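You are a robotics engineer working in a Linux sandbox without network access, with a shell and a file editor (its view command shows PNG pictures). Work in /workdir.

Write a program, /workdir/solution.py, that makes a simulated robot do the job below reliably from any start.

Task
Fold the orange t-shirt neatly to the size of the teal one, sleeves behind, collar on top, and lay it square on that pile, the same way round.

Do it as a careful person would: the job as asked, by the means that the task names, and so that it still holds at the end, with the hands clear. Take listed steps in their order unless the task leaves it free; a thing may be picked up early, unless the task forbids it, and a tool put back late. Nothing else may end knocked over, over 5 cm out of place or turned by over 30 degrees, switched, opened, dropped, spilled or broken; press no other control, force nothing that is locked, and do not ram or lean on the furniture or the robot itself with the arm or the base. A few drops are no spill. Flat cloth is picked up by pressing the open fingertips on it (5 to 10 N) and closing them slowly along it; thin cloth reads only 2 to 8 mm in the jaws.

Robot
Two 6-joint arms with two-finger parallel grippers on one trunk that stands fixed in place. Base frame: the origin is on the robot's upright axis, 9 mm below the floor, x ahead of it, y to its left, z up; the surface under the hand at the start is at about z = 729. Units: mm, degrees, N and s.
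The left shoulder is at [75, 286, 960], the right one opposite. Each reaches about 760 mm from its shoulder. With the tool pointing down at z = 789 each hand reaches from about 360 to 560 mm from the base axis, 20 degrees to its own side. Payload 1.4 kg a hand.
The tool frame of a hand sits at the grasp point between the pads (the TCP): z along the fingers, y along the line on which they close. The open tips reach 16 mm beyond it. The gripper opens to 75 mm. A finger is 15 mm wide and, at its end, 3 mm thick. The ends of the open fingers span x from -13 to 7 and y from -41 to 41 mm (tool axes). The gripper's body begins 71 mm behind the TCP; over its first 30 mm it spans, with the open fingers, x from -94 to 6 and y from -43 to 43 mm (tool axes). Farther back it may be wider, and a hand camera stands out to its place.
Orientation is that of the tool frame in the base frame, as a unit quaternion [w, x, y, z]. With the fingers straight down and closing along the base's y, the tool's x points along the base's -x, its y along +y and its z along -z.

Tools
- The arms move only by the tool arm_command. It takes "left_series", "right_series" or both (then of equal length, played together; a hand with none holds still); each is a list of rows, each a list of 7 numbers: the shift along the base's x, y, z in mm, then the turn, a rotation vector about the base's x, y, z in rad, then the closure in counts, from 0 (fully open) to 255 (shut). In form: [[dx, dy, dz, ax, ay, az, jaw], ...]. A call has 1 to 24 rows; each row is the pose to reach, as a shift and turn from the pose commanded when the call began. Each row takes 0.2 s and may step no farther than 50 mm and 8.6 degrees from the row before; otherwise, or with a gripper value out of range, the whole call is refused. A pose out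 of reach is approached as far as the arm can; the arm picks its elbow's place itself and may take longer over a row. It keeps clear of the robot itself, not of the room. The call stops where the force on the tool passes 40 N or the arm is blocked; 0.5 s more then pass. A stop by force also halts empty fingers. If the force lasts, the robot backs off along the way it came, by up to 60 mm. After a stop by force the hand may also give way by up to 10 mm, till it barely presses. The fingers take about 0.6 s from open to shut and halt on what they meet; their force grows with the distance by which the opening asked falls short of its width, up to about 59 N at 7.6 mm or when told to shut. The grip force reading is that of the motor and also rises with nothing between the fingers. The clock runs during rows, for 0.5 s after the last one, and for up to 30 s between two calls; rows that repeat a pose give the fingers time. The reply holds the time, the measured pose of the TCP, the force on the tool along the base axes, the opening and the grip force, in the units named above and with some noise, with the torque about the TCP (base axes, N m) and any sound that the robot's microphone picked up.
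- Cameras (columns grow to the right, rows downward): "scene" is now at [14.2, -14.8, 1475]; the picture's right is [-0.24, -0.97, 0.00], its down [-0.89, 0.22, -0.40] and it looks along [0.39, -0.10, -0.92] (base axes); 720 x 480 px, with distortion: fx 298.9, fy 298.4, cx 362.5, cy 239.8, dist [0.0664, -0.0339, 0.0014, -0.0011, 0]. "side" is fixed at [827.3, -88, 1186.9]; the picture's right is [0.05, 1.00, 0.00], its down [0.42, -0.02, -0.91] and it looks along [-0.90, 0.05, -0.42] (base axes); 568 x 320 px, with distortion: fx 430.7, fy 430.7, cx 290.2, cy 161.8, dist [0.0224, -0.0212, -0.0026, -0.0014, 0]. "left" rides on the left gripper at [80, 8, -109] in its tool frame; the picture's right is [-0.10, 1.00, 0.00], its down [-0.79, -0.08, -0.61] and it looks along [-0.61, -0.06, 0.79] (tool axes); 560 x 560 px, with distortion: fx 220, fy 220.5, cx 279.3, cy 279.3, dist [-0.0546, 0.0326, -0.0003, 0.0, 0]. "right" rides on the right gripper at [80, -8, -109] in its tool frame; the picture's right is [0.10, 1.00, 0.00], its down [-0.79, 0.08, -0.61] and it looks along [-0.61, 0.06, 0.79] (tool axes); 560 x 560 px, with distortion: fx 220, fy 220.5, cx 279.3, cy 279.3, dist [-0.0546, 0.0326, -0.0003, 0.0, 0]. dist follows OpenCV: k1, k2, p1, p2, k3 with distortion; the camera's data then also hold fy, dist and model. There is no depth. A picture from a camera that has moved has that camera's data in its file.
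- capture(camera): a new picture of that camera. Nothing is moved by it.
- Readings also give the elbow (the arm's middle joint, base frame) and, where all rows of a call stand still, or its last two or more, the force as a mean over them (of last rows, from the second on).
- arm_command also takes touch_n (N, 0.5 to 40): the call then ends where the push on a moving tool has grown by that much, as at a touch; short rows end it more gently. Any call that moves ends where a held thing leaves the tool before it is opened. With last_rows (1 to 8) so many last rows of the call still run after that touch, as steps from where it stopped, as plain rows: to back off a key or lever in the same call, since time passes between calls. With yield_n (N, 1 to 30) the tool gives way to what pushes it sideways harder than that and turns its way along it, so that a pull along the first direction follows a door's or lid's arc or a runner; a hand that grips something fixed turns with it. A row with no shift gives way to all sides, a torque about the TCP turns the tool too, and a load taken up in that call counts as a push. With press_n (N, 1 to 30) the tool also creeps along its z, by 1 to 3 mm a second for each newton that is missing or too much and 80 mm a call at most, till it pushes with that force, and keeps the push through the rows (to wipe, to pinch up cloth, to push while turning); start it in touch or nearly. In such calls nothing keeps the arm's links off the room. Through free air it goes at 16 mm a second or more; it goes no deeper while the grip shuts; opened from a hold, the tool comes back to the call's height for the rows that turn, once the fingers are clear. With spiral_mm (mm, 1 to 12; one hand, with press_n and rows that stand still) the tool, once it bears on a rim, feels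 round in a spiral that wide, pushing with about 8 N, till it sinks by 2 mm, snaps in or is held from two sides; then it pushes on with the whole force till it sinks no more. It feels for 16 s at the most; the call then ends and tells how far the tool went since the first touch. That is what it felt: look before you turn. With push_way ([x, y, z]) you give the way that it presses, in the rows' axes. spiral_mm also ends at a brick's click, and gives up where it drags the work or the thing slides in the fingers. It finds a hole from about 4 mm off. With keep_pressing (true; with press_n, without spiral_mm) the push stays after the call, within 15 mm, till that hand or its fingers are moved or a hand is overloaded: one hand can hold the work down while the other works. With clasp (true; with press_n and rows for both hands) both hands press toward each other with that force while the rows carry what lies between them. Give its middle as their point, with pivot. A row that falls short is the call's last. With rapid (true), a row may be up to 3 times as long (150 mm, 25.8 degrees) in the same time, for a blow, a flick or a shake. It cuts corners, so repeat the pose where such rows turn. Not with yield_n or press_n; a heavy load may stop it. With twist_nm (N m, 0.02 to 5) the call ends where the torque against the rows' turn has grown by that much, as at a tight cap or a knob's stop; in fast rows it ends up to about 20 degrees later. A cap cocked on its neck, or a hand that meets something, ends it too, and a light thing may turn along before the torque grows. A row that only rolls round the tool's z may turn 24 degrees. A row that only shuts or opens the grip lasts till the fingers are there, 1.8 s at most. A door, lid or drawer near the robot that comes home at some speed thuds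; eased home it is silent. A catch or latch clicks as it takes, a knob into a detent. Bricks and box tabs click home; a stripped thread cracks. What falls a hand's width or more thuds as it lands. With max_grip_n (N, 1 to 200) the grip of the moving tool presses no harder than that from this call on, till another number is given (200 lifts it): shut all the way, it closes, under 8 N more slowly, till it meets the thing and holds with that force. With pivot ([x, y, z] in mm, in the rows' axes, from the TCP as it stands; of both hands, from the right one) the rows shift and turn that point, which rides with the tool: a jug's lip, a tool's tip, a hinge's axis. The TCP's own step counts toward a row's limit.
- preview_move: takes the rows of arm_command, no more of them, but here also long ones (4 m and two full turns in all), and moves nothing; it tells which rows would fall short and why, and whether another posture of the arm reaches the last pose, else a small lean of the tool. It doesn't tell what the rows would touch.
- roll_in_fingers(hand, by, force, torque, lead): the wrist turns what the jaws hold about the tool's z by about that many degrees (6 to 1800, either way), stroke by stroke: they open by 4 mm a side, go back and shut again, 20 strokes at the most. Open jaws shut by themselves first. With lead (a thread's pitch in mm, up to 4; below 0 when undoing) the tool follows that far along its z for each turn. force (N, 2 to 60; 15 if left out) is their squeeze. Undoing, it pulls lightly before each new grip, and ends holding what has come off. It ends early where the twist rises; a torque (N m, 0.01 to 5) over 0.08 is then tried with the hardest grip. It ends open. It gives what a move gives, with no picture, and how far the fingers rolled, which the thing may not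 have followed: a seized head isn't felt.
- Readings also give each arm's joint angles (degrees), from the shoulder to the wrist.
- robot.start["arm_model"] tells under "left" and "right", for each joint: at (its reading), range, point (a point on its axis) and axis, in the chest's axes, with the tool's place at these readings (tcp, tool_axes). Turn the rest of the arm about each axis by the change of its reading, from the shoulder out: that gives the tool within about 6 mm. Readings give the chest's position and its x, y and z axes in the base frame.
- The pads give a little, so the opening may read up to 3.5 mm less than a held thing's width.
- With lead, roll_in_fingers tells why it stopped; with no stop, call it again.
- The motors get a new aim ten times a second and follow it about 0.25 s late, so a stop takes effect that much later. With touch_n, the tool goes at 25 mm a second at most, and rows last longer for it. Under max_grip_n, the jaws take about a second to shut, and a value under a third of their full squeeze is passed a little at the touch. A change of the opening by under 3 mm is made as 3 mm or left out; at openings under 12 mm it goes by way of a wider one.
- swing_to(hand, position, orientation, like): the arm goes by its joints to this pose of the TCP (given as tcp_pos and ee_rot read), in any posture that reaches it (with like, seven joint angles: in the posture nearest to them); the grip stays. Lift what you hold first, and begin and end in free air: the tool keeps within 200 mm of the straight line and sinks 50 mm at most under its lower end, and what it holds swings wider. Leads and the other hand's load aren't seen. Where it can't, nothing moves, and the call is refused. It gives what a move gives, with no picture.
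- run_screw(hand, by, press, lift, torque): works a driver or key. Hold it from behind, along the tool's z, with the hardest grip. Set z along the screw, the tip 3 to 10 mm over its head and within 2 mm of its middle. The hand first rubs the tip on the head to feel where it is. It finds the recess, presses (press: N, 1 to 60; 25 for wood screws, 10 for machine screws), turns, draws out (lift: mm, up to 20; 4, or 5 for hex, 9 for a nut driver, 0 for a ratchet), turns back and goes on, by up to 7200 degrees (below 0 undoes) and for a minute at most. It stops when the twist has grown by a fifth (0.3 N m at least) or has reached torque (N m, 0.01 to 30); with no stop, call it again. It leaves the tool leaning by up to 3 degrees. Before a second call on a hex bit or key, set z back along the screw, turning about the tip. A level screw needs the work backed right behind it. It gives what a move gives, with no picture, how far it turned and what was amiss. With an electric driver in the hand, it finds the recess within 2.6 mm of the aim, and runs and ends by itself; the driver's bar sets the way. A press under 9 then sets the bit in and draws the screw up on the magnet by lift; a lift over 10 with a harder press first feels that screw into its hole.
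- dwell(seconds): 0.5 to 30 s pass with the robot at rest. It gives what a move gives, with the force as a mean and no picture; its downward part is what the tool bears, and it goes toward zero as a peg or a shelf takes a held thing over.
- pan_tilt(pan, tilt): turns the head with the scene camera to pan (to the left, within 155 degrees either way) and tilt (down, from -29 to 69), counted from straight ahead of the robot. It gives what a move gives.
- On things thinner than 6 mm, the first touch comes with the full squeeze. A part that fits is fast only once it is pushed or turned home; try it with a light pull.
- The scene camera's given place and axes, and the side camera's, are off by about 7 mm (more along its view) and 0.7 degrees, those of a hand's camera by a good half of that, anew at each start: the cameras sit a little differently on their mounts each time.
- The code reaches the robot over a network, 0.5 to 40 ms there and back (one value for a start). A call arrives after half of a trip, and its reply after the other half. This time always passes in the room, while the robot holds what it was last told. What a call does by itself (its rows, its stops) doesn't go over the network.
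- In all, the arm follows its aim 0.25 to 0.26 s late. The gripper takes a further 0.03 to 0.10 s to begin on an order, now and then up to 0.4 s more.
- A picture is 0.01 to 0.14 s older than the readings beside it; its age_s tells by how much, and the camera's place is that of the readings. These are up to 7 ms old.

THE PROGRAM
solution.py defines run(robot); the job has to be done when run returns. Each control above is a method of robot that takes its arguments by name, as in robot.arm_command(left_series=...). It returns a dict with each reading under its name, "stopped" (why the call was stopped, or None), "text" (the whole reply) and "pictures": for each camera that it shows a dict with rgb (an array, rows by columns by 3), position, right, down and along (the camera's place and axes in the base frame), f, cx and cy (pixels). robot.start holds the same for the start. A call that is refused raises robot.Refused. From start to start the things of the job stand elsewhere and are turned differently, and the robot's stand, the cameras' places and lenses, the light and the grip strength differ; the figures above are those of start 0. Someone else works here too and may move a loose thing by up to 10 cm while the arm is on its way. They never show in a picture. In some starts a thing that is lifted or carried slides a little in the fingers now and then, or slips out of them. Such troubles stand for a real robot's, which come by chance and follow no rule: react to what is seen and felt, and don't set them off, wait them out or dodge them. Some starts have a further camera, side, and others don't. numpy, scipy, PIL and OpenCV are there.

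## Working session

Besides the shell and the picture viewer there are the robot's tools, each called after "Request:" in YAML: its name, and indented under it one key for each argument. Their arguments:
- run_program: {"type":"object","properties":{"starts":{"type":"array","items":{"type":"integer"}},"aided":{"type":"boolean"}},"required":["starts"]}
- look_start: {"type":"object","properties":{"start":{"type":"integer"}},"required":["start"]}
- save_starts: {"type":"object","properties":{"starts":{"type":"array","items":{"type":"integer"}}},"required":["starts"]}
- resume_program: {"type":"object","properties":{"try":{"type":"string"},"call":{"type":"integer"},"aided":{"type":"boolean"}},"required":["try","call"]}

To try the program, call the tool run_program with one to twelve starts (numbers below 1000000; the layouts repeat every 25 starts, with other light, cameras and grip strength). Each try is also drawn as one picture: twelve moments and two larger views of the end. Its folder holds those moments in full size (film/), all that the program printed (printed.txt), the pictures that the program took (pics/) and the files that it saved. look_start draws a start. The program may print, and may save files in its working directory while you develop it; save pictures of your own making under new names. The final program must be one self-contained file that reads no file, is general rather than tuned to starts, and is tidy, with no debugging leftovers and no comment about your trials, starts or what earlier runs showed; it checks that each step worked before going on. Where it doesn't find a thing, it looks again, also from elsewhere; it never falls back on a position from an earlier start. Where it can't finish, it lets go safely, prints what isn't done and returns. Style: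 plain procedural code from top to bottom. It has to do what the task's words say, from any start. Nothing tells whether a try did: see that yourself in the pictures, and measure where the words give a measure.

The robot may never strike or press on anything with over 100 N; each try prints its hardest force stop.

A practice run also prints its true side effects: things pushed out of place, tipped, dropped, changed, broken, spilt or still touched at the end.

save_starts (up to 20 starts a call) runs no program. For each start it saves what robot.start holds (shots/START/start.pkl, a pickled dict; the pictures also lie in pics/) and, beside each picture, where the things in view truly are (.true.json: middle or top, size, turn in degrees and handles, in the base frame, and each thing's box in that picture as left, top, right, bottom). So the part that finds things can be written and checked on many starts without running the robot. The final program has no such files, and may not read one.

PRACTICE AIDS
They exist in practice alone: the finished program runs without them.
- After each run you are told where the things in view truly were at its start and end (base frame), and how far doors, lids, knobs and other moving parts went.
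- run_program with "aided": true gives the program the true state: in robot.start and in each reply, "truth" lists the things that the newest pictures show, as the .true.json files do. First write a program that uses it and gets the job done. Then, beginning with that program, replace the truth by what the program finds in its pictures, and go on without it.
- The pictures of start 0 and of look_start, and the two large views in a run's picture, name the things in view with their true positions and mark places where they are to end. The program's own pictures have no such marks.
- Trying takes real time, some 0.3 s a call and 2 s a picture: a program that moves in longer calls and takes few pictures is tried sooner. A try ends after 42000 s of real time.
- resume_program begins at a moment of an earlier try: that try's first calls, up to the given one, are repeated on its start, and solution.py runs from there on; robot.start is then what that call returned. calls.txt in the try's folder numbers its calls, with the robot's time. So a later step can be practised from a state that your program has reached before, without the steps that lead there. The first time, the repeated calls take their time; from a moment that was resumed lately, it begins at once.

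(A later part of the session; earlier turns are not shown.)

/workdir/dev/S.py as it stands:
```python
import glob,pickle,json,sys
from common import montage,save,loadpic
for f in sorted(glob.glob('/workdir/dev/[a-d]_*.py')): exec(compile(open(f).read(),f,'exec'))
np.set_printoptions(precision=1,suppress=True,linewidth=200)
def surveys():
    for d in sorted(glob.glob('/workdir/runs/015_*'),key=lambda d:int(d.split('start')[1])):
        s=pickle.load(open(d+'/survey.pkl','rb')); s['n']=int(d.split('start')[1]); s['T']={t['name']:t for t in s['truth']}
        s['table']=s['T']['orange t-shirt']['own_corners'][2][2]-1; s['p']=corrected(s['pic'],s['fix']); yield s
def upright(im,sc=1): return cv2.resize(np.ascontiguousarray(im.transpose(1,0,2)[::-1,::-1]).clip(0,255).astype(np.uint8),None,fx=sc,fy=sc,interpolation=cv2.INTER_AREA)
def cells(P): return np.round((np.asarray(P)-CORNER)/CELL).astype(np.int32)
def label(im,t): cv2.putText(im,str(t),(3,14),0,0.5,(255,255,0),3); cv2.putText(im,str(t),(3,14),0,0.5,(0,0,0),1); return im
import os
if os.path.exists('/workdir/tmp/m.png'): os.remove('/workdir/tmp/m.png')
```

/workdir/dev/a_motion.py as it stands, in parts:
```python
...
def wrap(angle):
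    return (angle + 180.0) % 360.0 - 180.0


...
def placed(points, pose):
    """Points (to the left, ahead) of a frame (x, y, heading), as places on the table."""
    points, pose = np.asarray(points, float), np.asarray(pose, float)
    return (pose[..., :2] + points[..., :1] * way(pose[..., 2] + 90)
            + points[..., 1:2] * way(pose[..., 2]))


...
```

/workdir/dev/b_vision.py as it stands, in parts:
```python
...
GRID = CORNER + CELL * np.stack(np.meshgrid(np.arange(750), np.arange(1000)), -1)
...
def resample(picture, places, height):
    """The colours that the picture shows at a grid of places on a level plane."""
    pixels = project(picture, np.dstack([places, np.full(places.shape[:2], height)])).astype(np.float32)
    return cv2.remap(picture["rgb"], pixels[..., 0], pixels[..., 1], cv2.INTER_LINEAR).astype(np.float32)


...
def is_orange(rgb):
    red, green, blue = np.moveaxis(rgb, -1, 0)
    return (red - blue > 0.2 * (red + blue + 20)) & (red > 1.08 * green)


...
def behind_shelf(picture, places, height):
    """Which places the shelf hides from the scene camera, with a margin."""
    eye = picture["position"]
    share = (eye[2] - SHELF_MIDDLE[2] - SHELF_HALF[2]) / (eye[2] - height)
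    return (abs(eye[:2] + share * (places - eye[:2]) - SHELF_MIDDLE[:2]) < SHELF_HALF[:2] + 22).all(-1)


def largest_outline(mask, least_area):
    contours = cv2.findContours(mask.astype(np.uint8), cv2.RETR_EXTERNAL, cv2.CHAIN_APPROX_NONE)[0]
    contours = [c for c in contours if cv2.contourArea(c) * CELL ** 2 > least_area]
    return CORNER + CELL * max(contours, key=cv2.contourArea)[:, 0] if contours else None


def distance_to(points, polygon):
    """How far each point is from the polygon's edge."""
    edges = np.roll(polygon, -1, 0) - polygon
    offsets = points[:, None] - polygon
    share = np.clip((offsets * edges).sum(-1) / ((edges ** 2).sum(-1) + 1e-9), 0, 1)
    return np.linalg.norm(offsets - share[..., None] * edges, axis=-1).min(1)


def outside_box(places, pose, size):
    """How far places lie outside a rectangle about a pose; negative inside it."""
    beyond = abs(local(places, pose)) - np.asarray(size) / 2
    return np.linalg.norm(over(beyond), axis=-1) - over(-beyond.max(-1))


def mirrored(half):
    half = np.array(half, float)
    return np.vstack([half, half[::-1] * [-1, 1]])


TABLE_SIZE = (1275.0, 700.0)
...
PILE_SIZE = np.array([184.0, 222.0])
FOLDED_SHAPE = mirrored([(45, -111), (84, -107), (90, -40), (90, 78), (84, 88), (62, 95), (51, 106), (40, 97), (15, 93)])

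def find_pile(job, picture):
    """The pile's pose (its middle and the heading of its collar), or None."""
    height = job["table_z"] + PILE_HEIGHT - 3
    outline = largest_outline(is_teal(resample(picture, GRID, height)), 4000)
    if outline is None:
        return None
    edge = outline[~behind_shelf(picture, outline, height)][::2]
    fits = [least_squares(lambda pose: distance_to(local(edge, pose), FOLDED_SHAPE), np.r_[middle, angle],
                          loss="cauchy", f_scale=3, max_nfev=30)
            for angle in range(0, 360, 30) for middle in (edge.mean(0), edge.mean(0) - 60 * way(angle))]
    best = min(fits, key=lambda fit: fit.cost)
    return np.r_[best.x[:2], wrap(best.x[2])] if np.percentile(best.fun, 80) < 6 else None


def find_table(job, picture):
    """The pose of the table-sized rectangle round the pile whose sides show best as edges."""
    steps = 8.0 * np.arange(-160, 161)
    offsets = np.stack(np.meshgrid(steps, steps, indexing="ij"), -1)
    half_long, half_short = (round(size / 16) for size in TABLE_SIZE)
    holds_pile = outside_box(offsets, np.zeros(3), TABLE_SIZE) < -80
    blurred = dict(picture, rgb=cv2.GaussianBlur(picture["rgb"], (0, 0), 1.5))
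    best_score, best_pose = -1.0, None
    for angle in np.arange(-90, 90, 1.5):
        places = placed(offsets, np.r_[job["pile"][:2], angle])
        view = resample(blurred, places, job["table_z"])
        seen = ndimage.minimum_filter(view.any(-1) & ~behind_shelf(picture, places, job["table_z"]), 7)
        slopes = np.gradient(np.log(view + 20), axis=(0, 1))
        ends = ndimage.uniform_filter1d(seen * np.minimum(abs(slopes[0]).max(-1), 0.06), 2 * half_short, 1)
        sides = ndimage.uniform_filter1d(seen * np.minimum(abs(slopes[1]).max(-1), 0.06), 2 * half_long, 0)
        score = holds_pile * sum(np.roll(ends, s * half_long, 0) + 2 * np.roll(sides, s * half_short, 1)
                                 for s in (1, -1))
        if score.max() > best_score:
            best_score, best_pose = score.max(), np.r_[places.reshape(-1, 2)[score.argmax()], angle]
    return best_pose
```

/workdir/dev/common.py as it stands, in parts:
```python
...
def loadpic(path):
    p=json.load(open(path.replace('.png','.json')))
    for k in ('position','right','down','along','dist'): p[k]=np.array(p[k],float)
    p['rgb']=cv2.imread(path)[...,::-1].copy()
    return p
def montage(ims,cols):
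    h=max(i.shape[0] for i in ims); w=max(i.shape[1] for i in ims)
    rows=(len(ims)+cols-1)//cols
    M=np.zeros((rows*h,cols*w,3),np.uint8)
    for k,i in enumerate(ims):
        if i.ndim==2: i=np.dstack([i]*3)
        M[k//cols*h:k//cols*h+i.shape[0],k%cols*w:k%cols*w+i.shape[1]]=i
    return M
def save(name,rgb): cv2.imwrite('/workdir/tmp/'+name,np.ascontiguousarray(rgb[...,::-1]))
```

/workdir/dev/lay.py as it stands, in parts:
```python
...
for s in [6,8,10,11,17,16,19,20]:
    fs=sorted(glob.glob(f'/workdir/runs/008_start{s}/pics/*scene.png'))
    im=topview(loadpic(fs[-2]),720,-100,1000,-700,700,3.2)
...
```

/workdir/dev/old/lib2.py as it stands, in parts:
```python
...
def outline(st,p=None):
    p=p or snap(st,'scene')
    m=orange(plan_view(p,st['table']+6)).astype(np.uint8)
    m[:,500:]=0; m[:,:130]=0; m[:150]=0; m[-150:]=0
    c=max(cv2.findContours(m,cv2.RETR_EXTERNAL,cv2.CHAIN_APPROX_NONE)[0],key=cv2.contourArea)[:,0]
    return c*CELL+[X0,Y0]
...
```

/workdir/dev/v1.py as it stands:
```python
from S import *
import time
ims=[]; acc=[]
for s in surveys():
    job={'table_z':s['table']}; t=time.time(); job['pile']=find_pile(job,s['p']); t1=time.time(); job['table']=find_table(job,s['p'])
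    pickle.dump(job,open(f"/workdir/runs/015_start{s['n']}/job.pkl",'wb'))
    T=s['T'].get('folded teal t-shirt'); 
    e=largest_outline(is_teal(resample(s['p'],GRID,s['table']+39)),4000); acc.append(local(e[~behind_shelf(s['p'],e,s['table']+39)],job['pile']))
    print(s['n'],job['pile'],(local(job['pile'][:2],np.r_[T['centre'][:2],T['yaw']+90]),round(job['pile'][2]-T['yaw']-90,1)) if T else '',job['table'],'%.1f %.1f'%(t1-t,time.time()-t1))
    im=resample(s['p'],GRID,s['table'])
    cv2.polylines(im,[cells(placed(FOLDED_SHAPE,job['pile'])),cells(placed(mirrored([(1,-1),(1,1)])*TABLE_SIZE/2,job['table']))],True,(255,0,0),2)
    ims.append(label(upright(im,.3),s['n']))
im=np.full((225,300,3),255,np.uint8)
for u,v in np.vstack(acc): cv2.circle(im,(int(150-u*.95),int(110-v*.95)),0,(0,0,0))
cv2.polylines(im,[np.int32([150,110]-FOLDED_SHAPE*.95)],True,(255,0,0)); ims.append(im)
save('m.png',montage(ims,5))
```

```bash
cd /workdir/dev
python3 - <<'E'
s=open('b_vision.py').read()
s=s.replace("[(45, -111), (84, -107), (90, -40), (90, 78), (84, 88), (62, 95), (51, 106), (40, 97), (15, 93)]","[(45, -111), (81, -106), (87, -40), (88, 76), (82, 86), (61, 93), (49, 103), (39, 96), (15, 92)]")
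s=s.replace('PILE_HEIGHT - 3','PILE_HEIGHT - 8').replace("80) < 6","75) < 8")
s+='''

# The flat shirt: u to the left of its middle line, v up from the hem.
SHIRT_LENGTH, SHIRT_WIDTH = 415.0, 302.0
BODY_MARKS = mirrored([(20, 0), (60, 0), (100, 0), (150, 50), (150, 100), (150, 150), (150, 190),
                       (120, 380), (100, 389), (80, 398), (52, 414), (35, 408), (12, 404)])


def fit_body(outline):
    """The pose of the hem's middle if the shirt lies flat, and how far each mark is from the outline."""
    marks = BODY_MARKS - [0, 210]
    polygon = cv2.approxPolyDP(outline.astype(np.float32), 1.5, True)[:, 0]
    fits = [least_squares(lambda pose: distance_to(placed(marks, pose), polygon), np.r_[outline.mean(0), angle],
                          loss="cauchy", f_scale=6, max_nfev=40) for angle in range(0, 360, 20)]
    best = min(fits, key=lambda fit: fit.cost)
    return np.r_[placed([0, -210], best.x), wrap(best.x[2])], best.fun
'''
open('b_vision.py','w').write(s)
E
python3 v1.py; cp ../tmp/m.png ../tmp/a.png; cat > v2.py <<'E'
from S import *
fs=[]
for d in sorted(glob.glob('../runs/01[234]_*')):
    f=sorted(glob.glob(d+'/pics/*scene.png'))
    for x in f[8:11]:
        p=loadpic(x); e=largest_outline(is_orange(resample(p,GRID,728))&(abs(GRID[...,1])<500)&(GRID[...,0]<900),80000)
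        if e is None: continue
        pose,miss=fit_body(e)
        if np.percentile(miss,75)<10: fs.append((x,p,pose)); break
U,V=np.meshgrid(np.arange(90,-90,-1.),np.arange(430,310,-1.)); ims=[]
for x,p,pose in fs:
    g=np.log(resample(p,placed(np.dstack([U,V]),pose),728)[...,:2].sum(-1)+10); g=g-np.median(g)
    ims.append(label(np.dstack([np.clip(160+g*450,0,255).astype(np.uint8)]*3),x.split('/')[2].replace('start','')))
pickle.dump(fs,open('../tmp/faces.pkl','wb'))
a=cv2.imread('../tmp/a.png')[...,::-1]; b=montage(ims,8); save('m.png',np.vstack([a[:,:1440],b]))
E
python3 v2.py
```

```text
0 [ 386.6 -473.4    0.9] (array([8.6, 1.6]), np.float64(0.9)) [ 809.6 -297.4   10.5] 0.4 2.5
1 [ 262.9 -283.9  -30.1] (array([-2.3, -2.2]), np.float64(0.9)) [ 481.1 -141.5  -39. ] 0.4 2.4
2 [ 356.5 -208.3  -41.5] (array([-3.6,  2.5]), np.float64(0.5)) [561.6 -33.  -37.5] 0.4 2.2
4 [ 490.4 -518.2  -17.1] (array([ 6.3, -5.8]), np.float64(0.9)) [ 619.4 -250.7    1.5] 0.4 2.3
8 [ 154.  -408.2  -29.4] (array([-2.4,  6.1]), np.float64(1.6)) [ 391.6 -272.4  -45. ] 0.3 2.5
9 [ 260.4 -184.3  -45.2] (array([-1.3,  0.5]), np.float64(0.8)) [ 565.8 -116.4  -45. ] 0.3 2.2
13 [ 216.  -332.7  -12.4] (array([6.3, 7.7]), np.float64(1.6)) [ 724.8 -195.7  -15. ] 0.3 2.2
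15 [ 511.  -616.7   31. ] (array([20.5,  6.8]), np.float64(2.0)) [ 578.4 -358.4   -6. ] 0.3 2.3
16 [677.3 -25.5  20.3]  [552.3 192.4  39. ] 0.3 2.2
17 [ 312.6 -202.5  -70. ] (array([-0.9,  1.2]), np.float64(-0.0)) [ 577.2 -125.7  -48. ] 0.4 2.2
19 [714.6 158.6  33.7]  [672.5 253.7  46.5] 0.3 2.2
24 [ 261.9 -381.1  -35.3] (array([ 0.6, -0.6]), np.float64(0.7)) [ 462.9 -217.6  -42. ] 0.3 2.4
```

View /workdir/tmp/m.png

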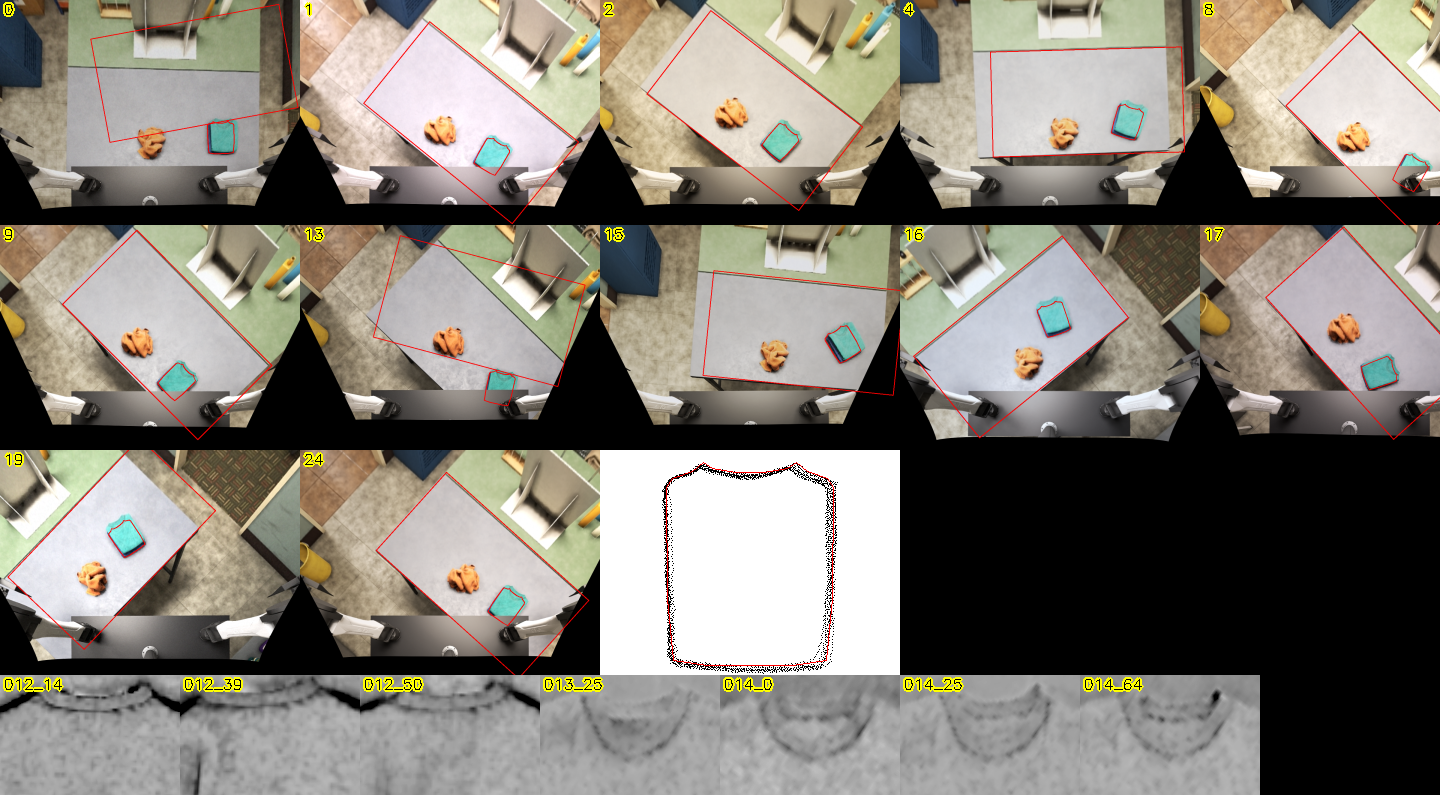

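```bash
cd /workdir/dev; python3 - <<'E'
s=open('b_vision.py').read()
s=s[:s.index('def find_table')]+'''def find_table(job, picture):
    """The pose of the table-sized rectangle that best covers the plain surface round the pile."""
    steps = 8.0 * np.arange(-170, 171)
    offsets = np.stack(np.meshgrid(steps, steps), -1)
    places = job["pile"][:2] + offsets
    view = resample(dict(picture, rgb=cv2.GaussianBlur(picture["rgb"], (0, 0), 1.5)), places, job["table_z"])
    seen = view.any(-1) & ~behind_shelf(picture, places, job["table_z"])
    light = np.log(view + 20)
    tint = light - light.mean(-1, keepdims=True)
    near_pile = seen & ~is_orange(view) & (abs(outside_box(places, job["pile"], PILE_SIZE) - 90) < 40)
    off_tint = np.linalg.norm(tint - np.median(tint[near_pile], 0), axis=-1)
    grain = ndimage.uniform_filter(np.hypot(*np.gradient(light.mean(-1))), 3)
    plain = np.exp(-(off_tint / 0.05) ** 2 - (grain / 0.03) ** 2)
    plain = np.where(seen, plain, 0.4).astype(np.float32)
    best_score, best_pose = -1.0, None
    for angle in np.arange(-90, 90, 1.0):
        cells = ((placed(offsets, [0, 0, angle]) - steps[0]) / 8).astype(np.float32)
        score = cv2.blur(cv2.remap(plain, cells[..., 0], cells[..., 1], cv2.INTER_LINEAR),
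                         [round(size / 8) for size in TABLE_SIZE], borderType=cv2.BORDER_CONSTANT)
        if score.max() > best_score:
            middle = placed(offsets.reshape(-1, 2)[score.argmax()], np.r_[job["pile"][:2], angle])
            best_score, best_pose = score.max(), np.r_[middle, angle]
    return best_pose


def find_shirt(job, picture, height=6.0):
    """The outline of the orange shirt, taken to lie this high over the table, or None."""
    on_table = outside_box(GRID, job["table"], TABLE_SIZE) < 15
    mask = is_orange(resample(picture, GRID, job["table_z"] + height)) & on_table
    return largest_outline(ndimage.binary_opening(mask), 3000)


# The flat shirt: u to the left of its middle line, v up from the hem.
SHIRT_LENGTH, SHIRT_WIDTH = 428.0, 302.0
BODY_MARKS = mirrored([(20, 0), (60, 0), (100, 0), (150, 50), (150, 95), (150, 140), (150, 185),
                       (118, 396), (100, 403), (82, 410), (62, 418), (35, 420), (12, 417)])


def fit_body(outline):
    """The pose of the hem's middle if the shirt lies flat, and how far each mark is from the outline."""
    polygon = cv2.approxPolyDP(outline.astype(np.float32), 1.5, True)[:, 0]
    on_hem = np.outer(BODY_MARKS[:, 1] == 0, [0, 1])

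    def misses(guess):
        return np.r_[distance_to(placed(BODY_MARKS - [0, 220] + guess[3] * on_hem, guess), polygon), guess[3] / 4]

    fits = [least_squares(misses, np.r_[outline.mean(0), angle, 0], loss="cauchy", f_scale=7, max_nfev=40)
            for angle in range(0, 360, 15)]
    best = min(fits, key=lambda fit: fit.cost)
    return np.r_[placed([0, -220], best.x), wrap(best.x[2])], abs(best.fun)


def collar_mark(picture, neck, height):
    """How clearly the curved seam of the front collar shows below the pose of the neck's middle."""
    across, down = np.meshgrid(np.arange(-100.0, 101, 2), np.arange(-10.0, 171, 2))
    light = np.log(resample(picture, placed(np.dstack([across, -down]), neck), height).sum(-1) + 10)
    dark = cv2.GaussianBlur(light, (0, 0), 4) - cv2.GaussianBlur(light, (0, 0), 1)
    dark = np.clip(dark / (1.5 * np.median(abs(dark[20:, 20:-20])) + 1e-4), -3, 3)
    seam = np.zeros((21, 45), np.float32)
    cv2.ellipse(seam, (22, -10), (24, 30), 0, 25, 155, 1.0)
    match = cv2.matchTemplate(dark, seam / seam.sum(), cv2.TM_CCORR)
    return match[11:29, 20:37].max()
'''
open('b_vision.py','w').write(s)
E
python3 v1.py | cut -d'[' -f1,4-; cat > v2.py <<'E'
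from S import *
job={'table_z':722,'table':np.array([550,0,0.])}
for d in sorted(glob.glob('../runs/01[234]_*')):
    for x in sorted(glob.glob(d+'/pics/*scene.png'))[2:11]:
        p=loadpic(x); e=find_shirt(job,p)
        if e is None or cv2.contourArea(e.astype(np.float32))<90000: continue
        pose,miss=fit_body(e)
        print(x[8:].replace('/pics',''),round(cv2.contourArea(e.astype(np.float32))/1000),np.percentile(miss,[50,75,90,100]).round(),round(miss[-1]*4),'%.2f'%collar_mark(p,np.r_[placed([0,417],pose),pose[2]],728))
E
python3 v2.py
```

```text
0 [465.5 -82.7  -1. ] 0.4 0.5
1 [489.9 -88.  -40. ] 0.3 0.5
2 [590.1   4.  -39. ] 0.4 0.5
4 [ 638.9 -141.9    3. ] 0.3 0.5
8 [ 429.  -209.3  -46. ] 0.3 0.5
9 [573.5 -70.9 -46. ] 0.3 0.5
13 [ 487.6 -129.1  -45. ] 0.3 0.5
15 [ 555.8 -267.5   -6. ] 0.3 0.5
16 
17 [ 571.8 -119.8  -48. ] 0.3 0.5
19 
24 [ 442.3 -199.3  -43. ] 0.3 0.6
012_start0/017_scene.png 100 [ 7. 14. 27. 43.] 91 1.07
012_start0/031_scene.png 138 [ 2.  5. 10. 15.] 11 0.69
012_start0/033_scene.png 122 [ 2.  5. 16. 35.] 11 0.72
012_start0/035_scene.png 128 [ 3.  5. 10. 13.] 9 0.56
012_start0/037_scene.png 138 [ 1.  5. 10. 15.] 11 0.91
012_start0/039_scene.png 138 [ 2.  5.  9. 14.] 11 0.69
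012_start0/041_scene.png 138 [ 2.  5. 10. 15.] 12 0.76
012_start0/043_scene.png 136 [ 2.  4.  6. 12.] 11 0.64
012_start0/045_scene.png 138 [ 2.  6.  9. 13.] 11 0.71
012_start14/017_scene.png 94 [ 4. 15. 44. 88.] 137 0.40
012_start14/031_scene.png 137 [2. 3. 5. 9.] 1 0.41
012_start14/033_scene.png 116 [ 2.  4. 14. 42.] 1 0.53
012_start14/035_scene.png 125 [ 4.  7. 10. 23.] 5 0.29
012_start14/037_scene.png 137 [ 1.  3.  6. 12.] 1 0.45
012_start14/039_scene.png 137 [ 2.  3.  5. 10.] 1 0.35
012_start14/041_scene.png 137 [2. 3. 6. 9.] 0 0.38
012_start14/043_scene.png 136 [ 3.  4.  6. 10.] 0 0.52
012_start14/045_scene.png 137 [ 2.  3.  5. 10.] 1 0.37
012_start25/017_scene.png 100 [ 5. 14. 28. 41.] 89 0.96
012_start39/016_scene.png 96 [ 7. 14. 31. 54.] 98 0.79
012_start39/030_scene.png 131 [ 2.  5. 10. 16.] 1 0.61
012_start39/032_scene.png 112 [ 2.  5. 19. 40.] 0 0.52
012_start39/034_scene.png 117 [ 4.  9. 16. 30.] 0 0.47
012_start39/036_scene.png 131 [ 2.  6. 10. 16.] 1 0.61
012_start39/038_scene.png 131 [ 2.  5. 10. 16.] 1 0.62
012_start39/040_scene.png 131 [ 2.  6. 10. 15.] 1 0.59
012_start39/042_scene.png 129 [ 2.  4. 10. 15.] 1 0.48
012_start39/044_scene.png 131 [ 3.  5. 10. 16.] 1 0.60
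012_start50/017_scene.png 94 [ 3. 13. 42. 89.] 138 0.43
012_start50/031_scene.png 134 [2. 3. 6. 9.] 1 0.65
012_start50/033_scene.png 117 [ 2.  4. 15. 37.] 1 1.06
012_start50/035_scene.png 122 [ 2.  5.  9. 21.] 4 0.61
012_start50/037_scene.png 134 [2. 4. 6. 9.] 2 0.77
012_start50/039_scene.png 134 [3. 4. 6. 9.] 1 0.65
012_start50/041_scene.png 134 [2. 3. 6. 9.] 1 0.73
012_start50/043_scene.png 132 [ 2.  3.  7. 15.] 1 0.44
012_start50/045_scene.png 134 [2. 4. 6. 9.] 1 0.54
012_start75/017_scene.png 101 [ 6. 10. 28. 46.] 90 0.96
012_start75/031_scene.png 131 [ 2.  6. 15. 17.] 4 0.42
012_start75/033_scene.png 116 [ 2.  7. 15. 36.] 1 0.48
012_start75/035_scene.png 123 [ 2.  8. 11. 16.] 1 0.33
012_start75/037_scene.png 131 [ 2.  7. 14. 17.] 3 0.42
012_start75/039_scene.png 131 [ 2.  7. 14. 17.] 4 0.39
012_start75/041_scene.png 131 [ 2.  6. 15. 17.] 3 0.33
012_start75/043_scene.png 130 [ 2.  4. 10. 16.] 3 0.35
012_start75/045_scene.png 131 [ 2.  6. 15. 18.] 4 0.39
013_start0/028_scene.png 102 [ 4. 14. 31. 41.] 89 0.92
013_start14/028_scene.png 93 [ 5. 19. 31. 57.] 101 1.03
013_start14/042_scene.png 123 [ 1.  2.  3. 10.] 39 2.51
013_start14/057_scene.png 196 [14. 27. 37. 61.] 13 0.65
013_start25/028_scene.png 100 [ 5. 14. 28. 41.] 89 0.97
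013_start25/041_scene.png 141 [ 2.  6. 13. 17.] 12 2.49
013_start25/053_scene.png 196 [ 8. 19. 44. 90.] 99 -0.05
013_start39/028_scene.png 94 [ 5. 19. 30. 54.] 97 0.75
013_start50/028_scene.png 94 [ 6. 16. 28. 51.] 97 0.74
013_start50/041_scene.png 130 [ 1.  3.  5. 11.] 29 2.36
013_start50/056_scene.png 211 [ 8. 27. 41. 84.] 65 0.66
013_start75/028_scene.png 102 [ 3. 13. 31. 47.] 87 0.81
014_start0/029_scene.png 101 [ 3. 14. 31. 48.] 90 0.81
014_start0/042_scene.png 139 [ 1.  4. 15. 18.] 15 2.30
014_start14/028_scene.png 92 [ 6. 19. 28. 55.] 102 1.05
014_start14/041_scene.png 120 [ 2.  3.  4. 11.] 44 2.28
014_start25/028_scene.png 99 [ 4. 13. 30. 45.] 91 1.21
014_start25/041_scene.png 133 [ 2.  5. 10. 12.] 21 2.55
014_start39/028_scene.png 93 [ 7. 17. 30. 54.] 97 0.89
014_start50/029_scene.png 95 [ 7. 14. 30. 47.] 96 0.95
014_start50/042_scene.png 128 [ 2.  4. 11. 15.] 34 2.20
014_start64/028_scene.png 91 [ 6. 19. 32. 61.] 102 0.71
014_start64/041_scene.png 127 [2. 3. 3. 8.] 32 2.61
014_start75/029_scene.png 102 [ 3. 13. 33. 47.] 88 0.98
014_start75/055_scene.png 119 [ 3.  9. 12. 18.] 57 0.51
```

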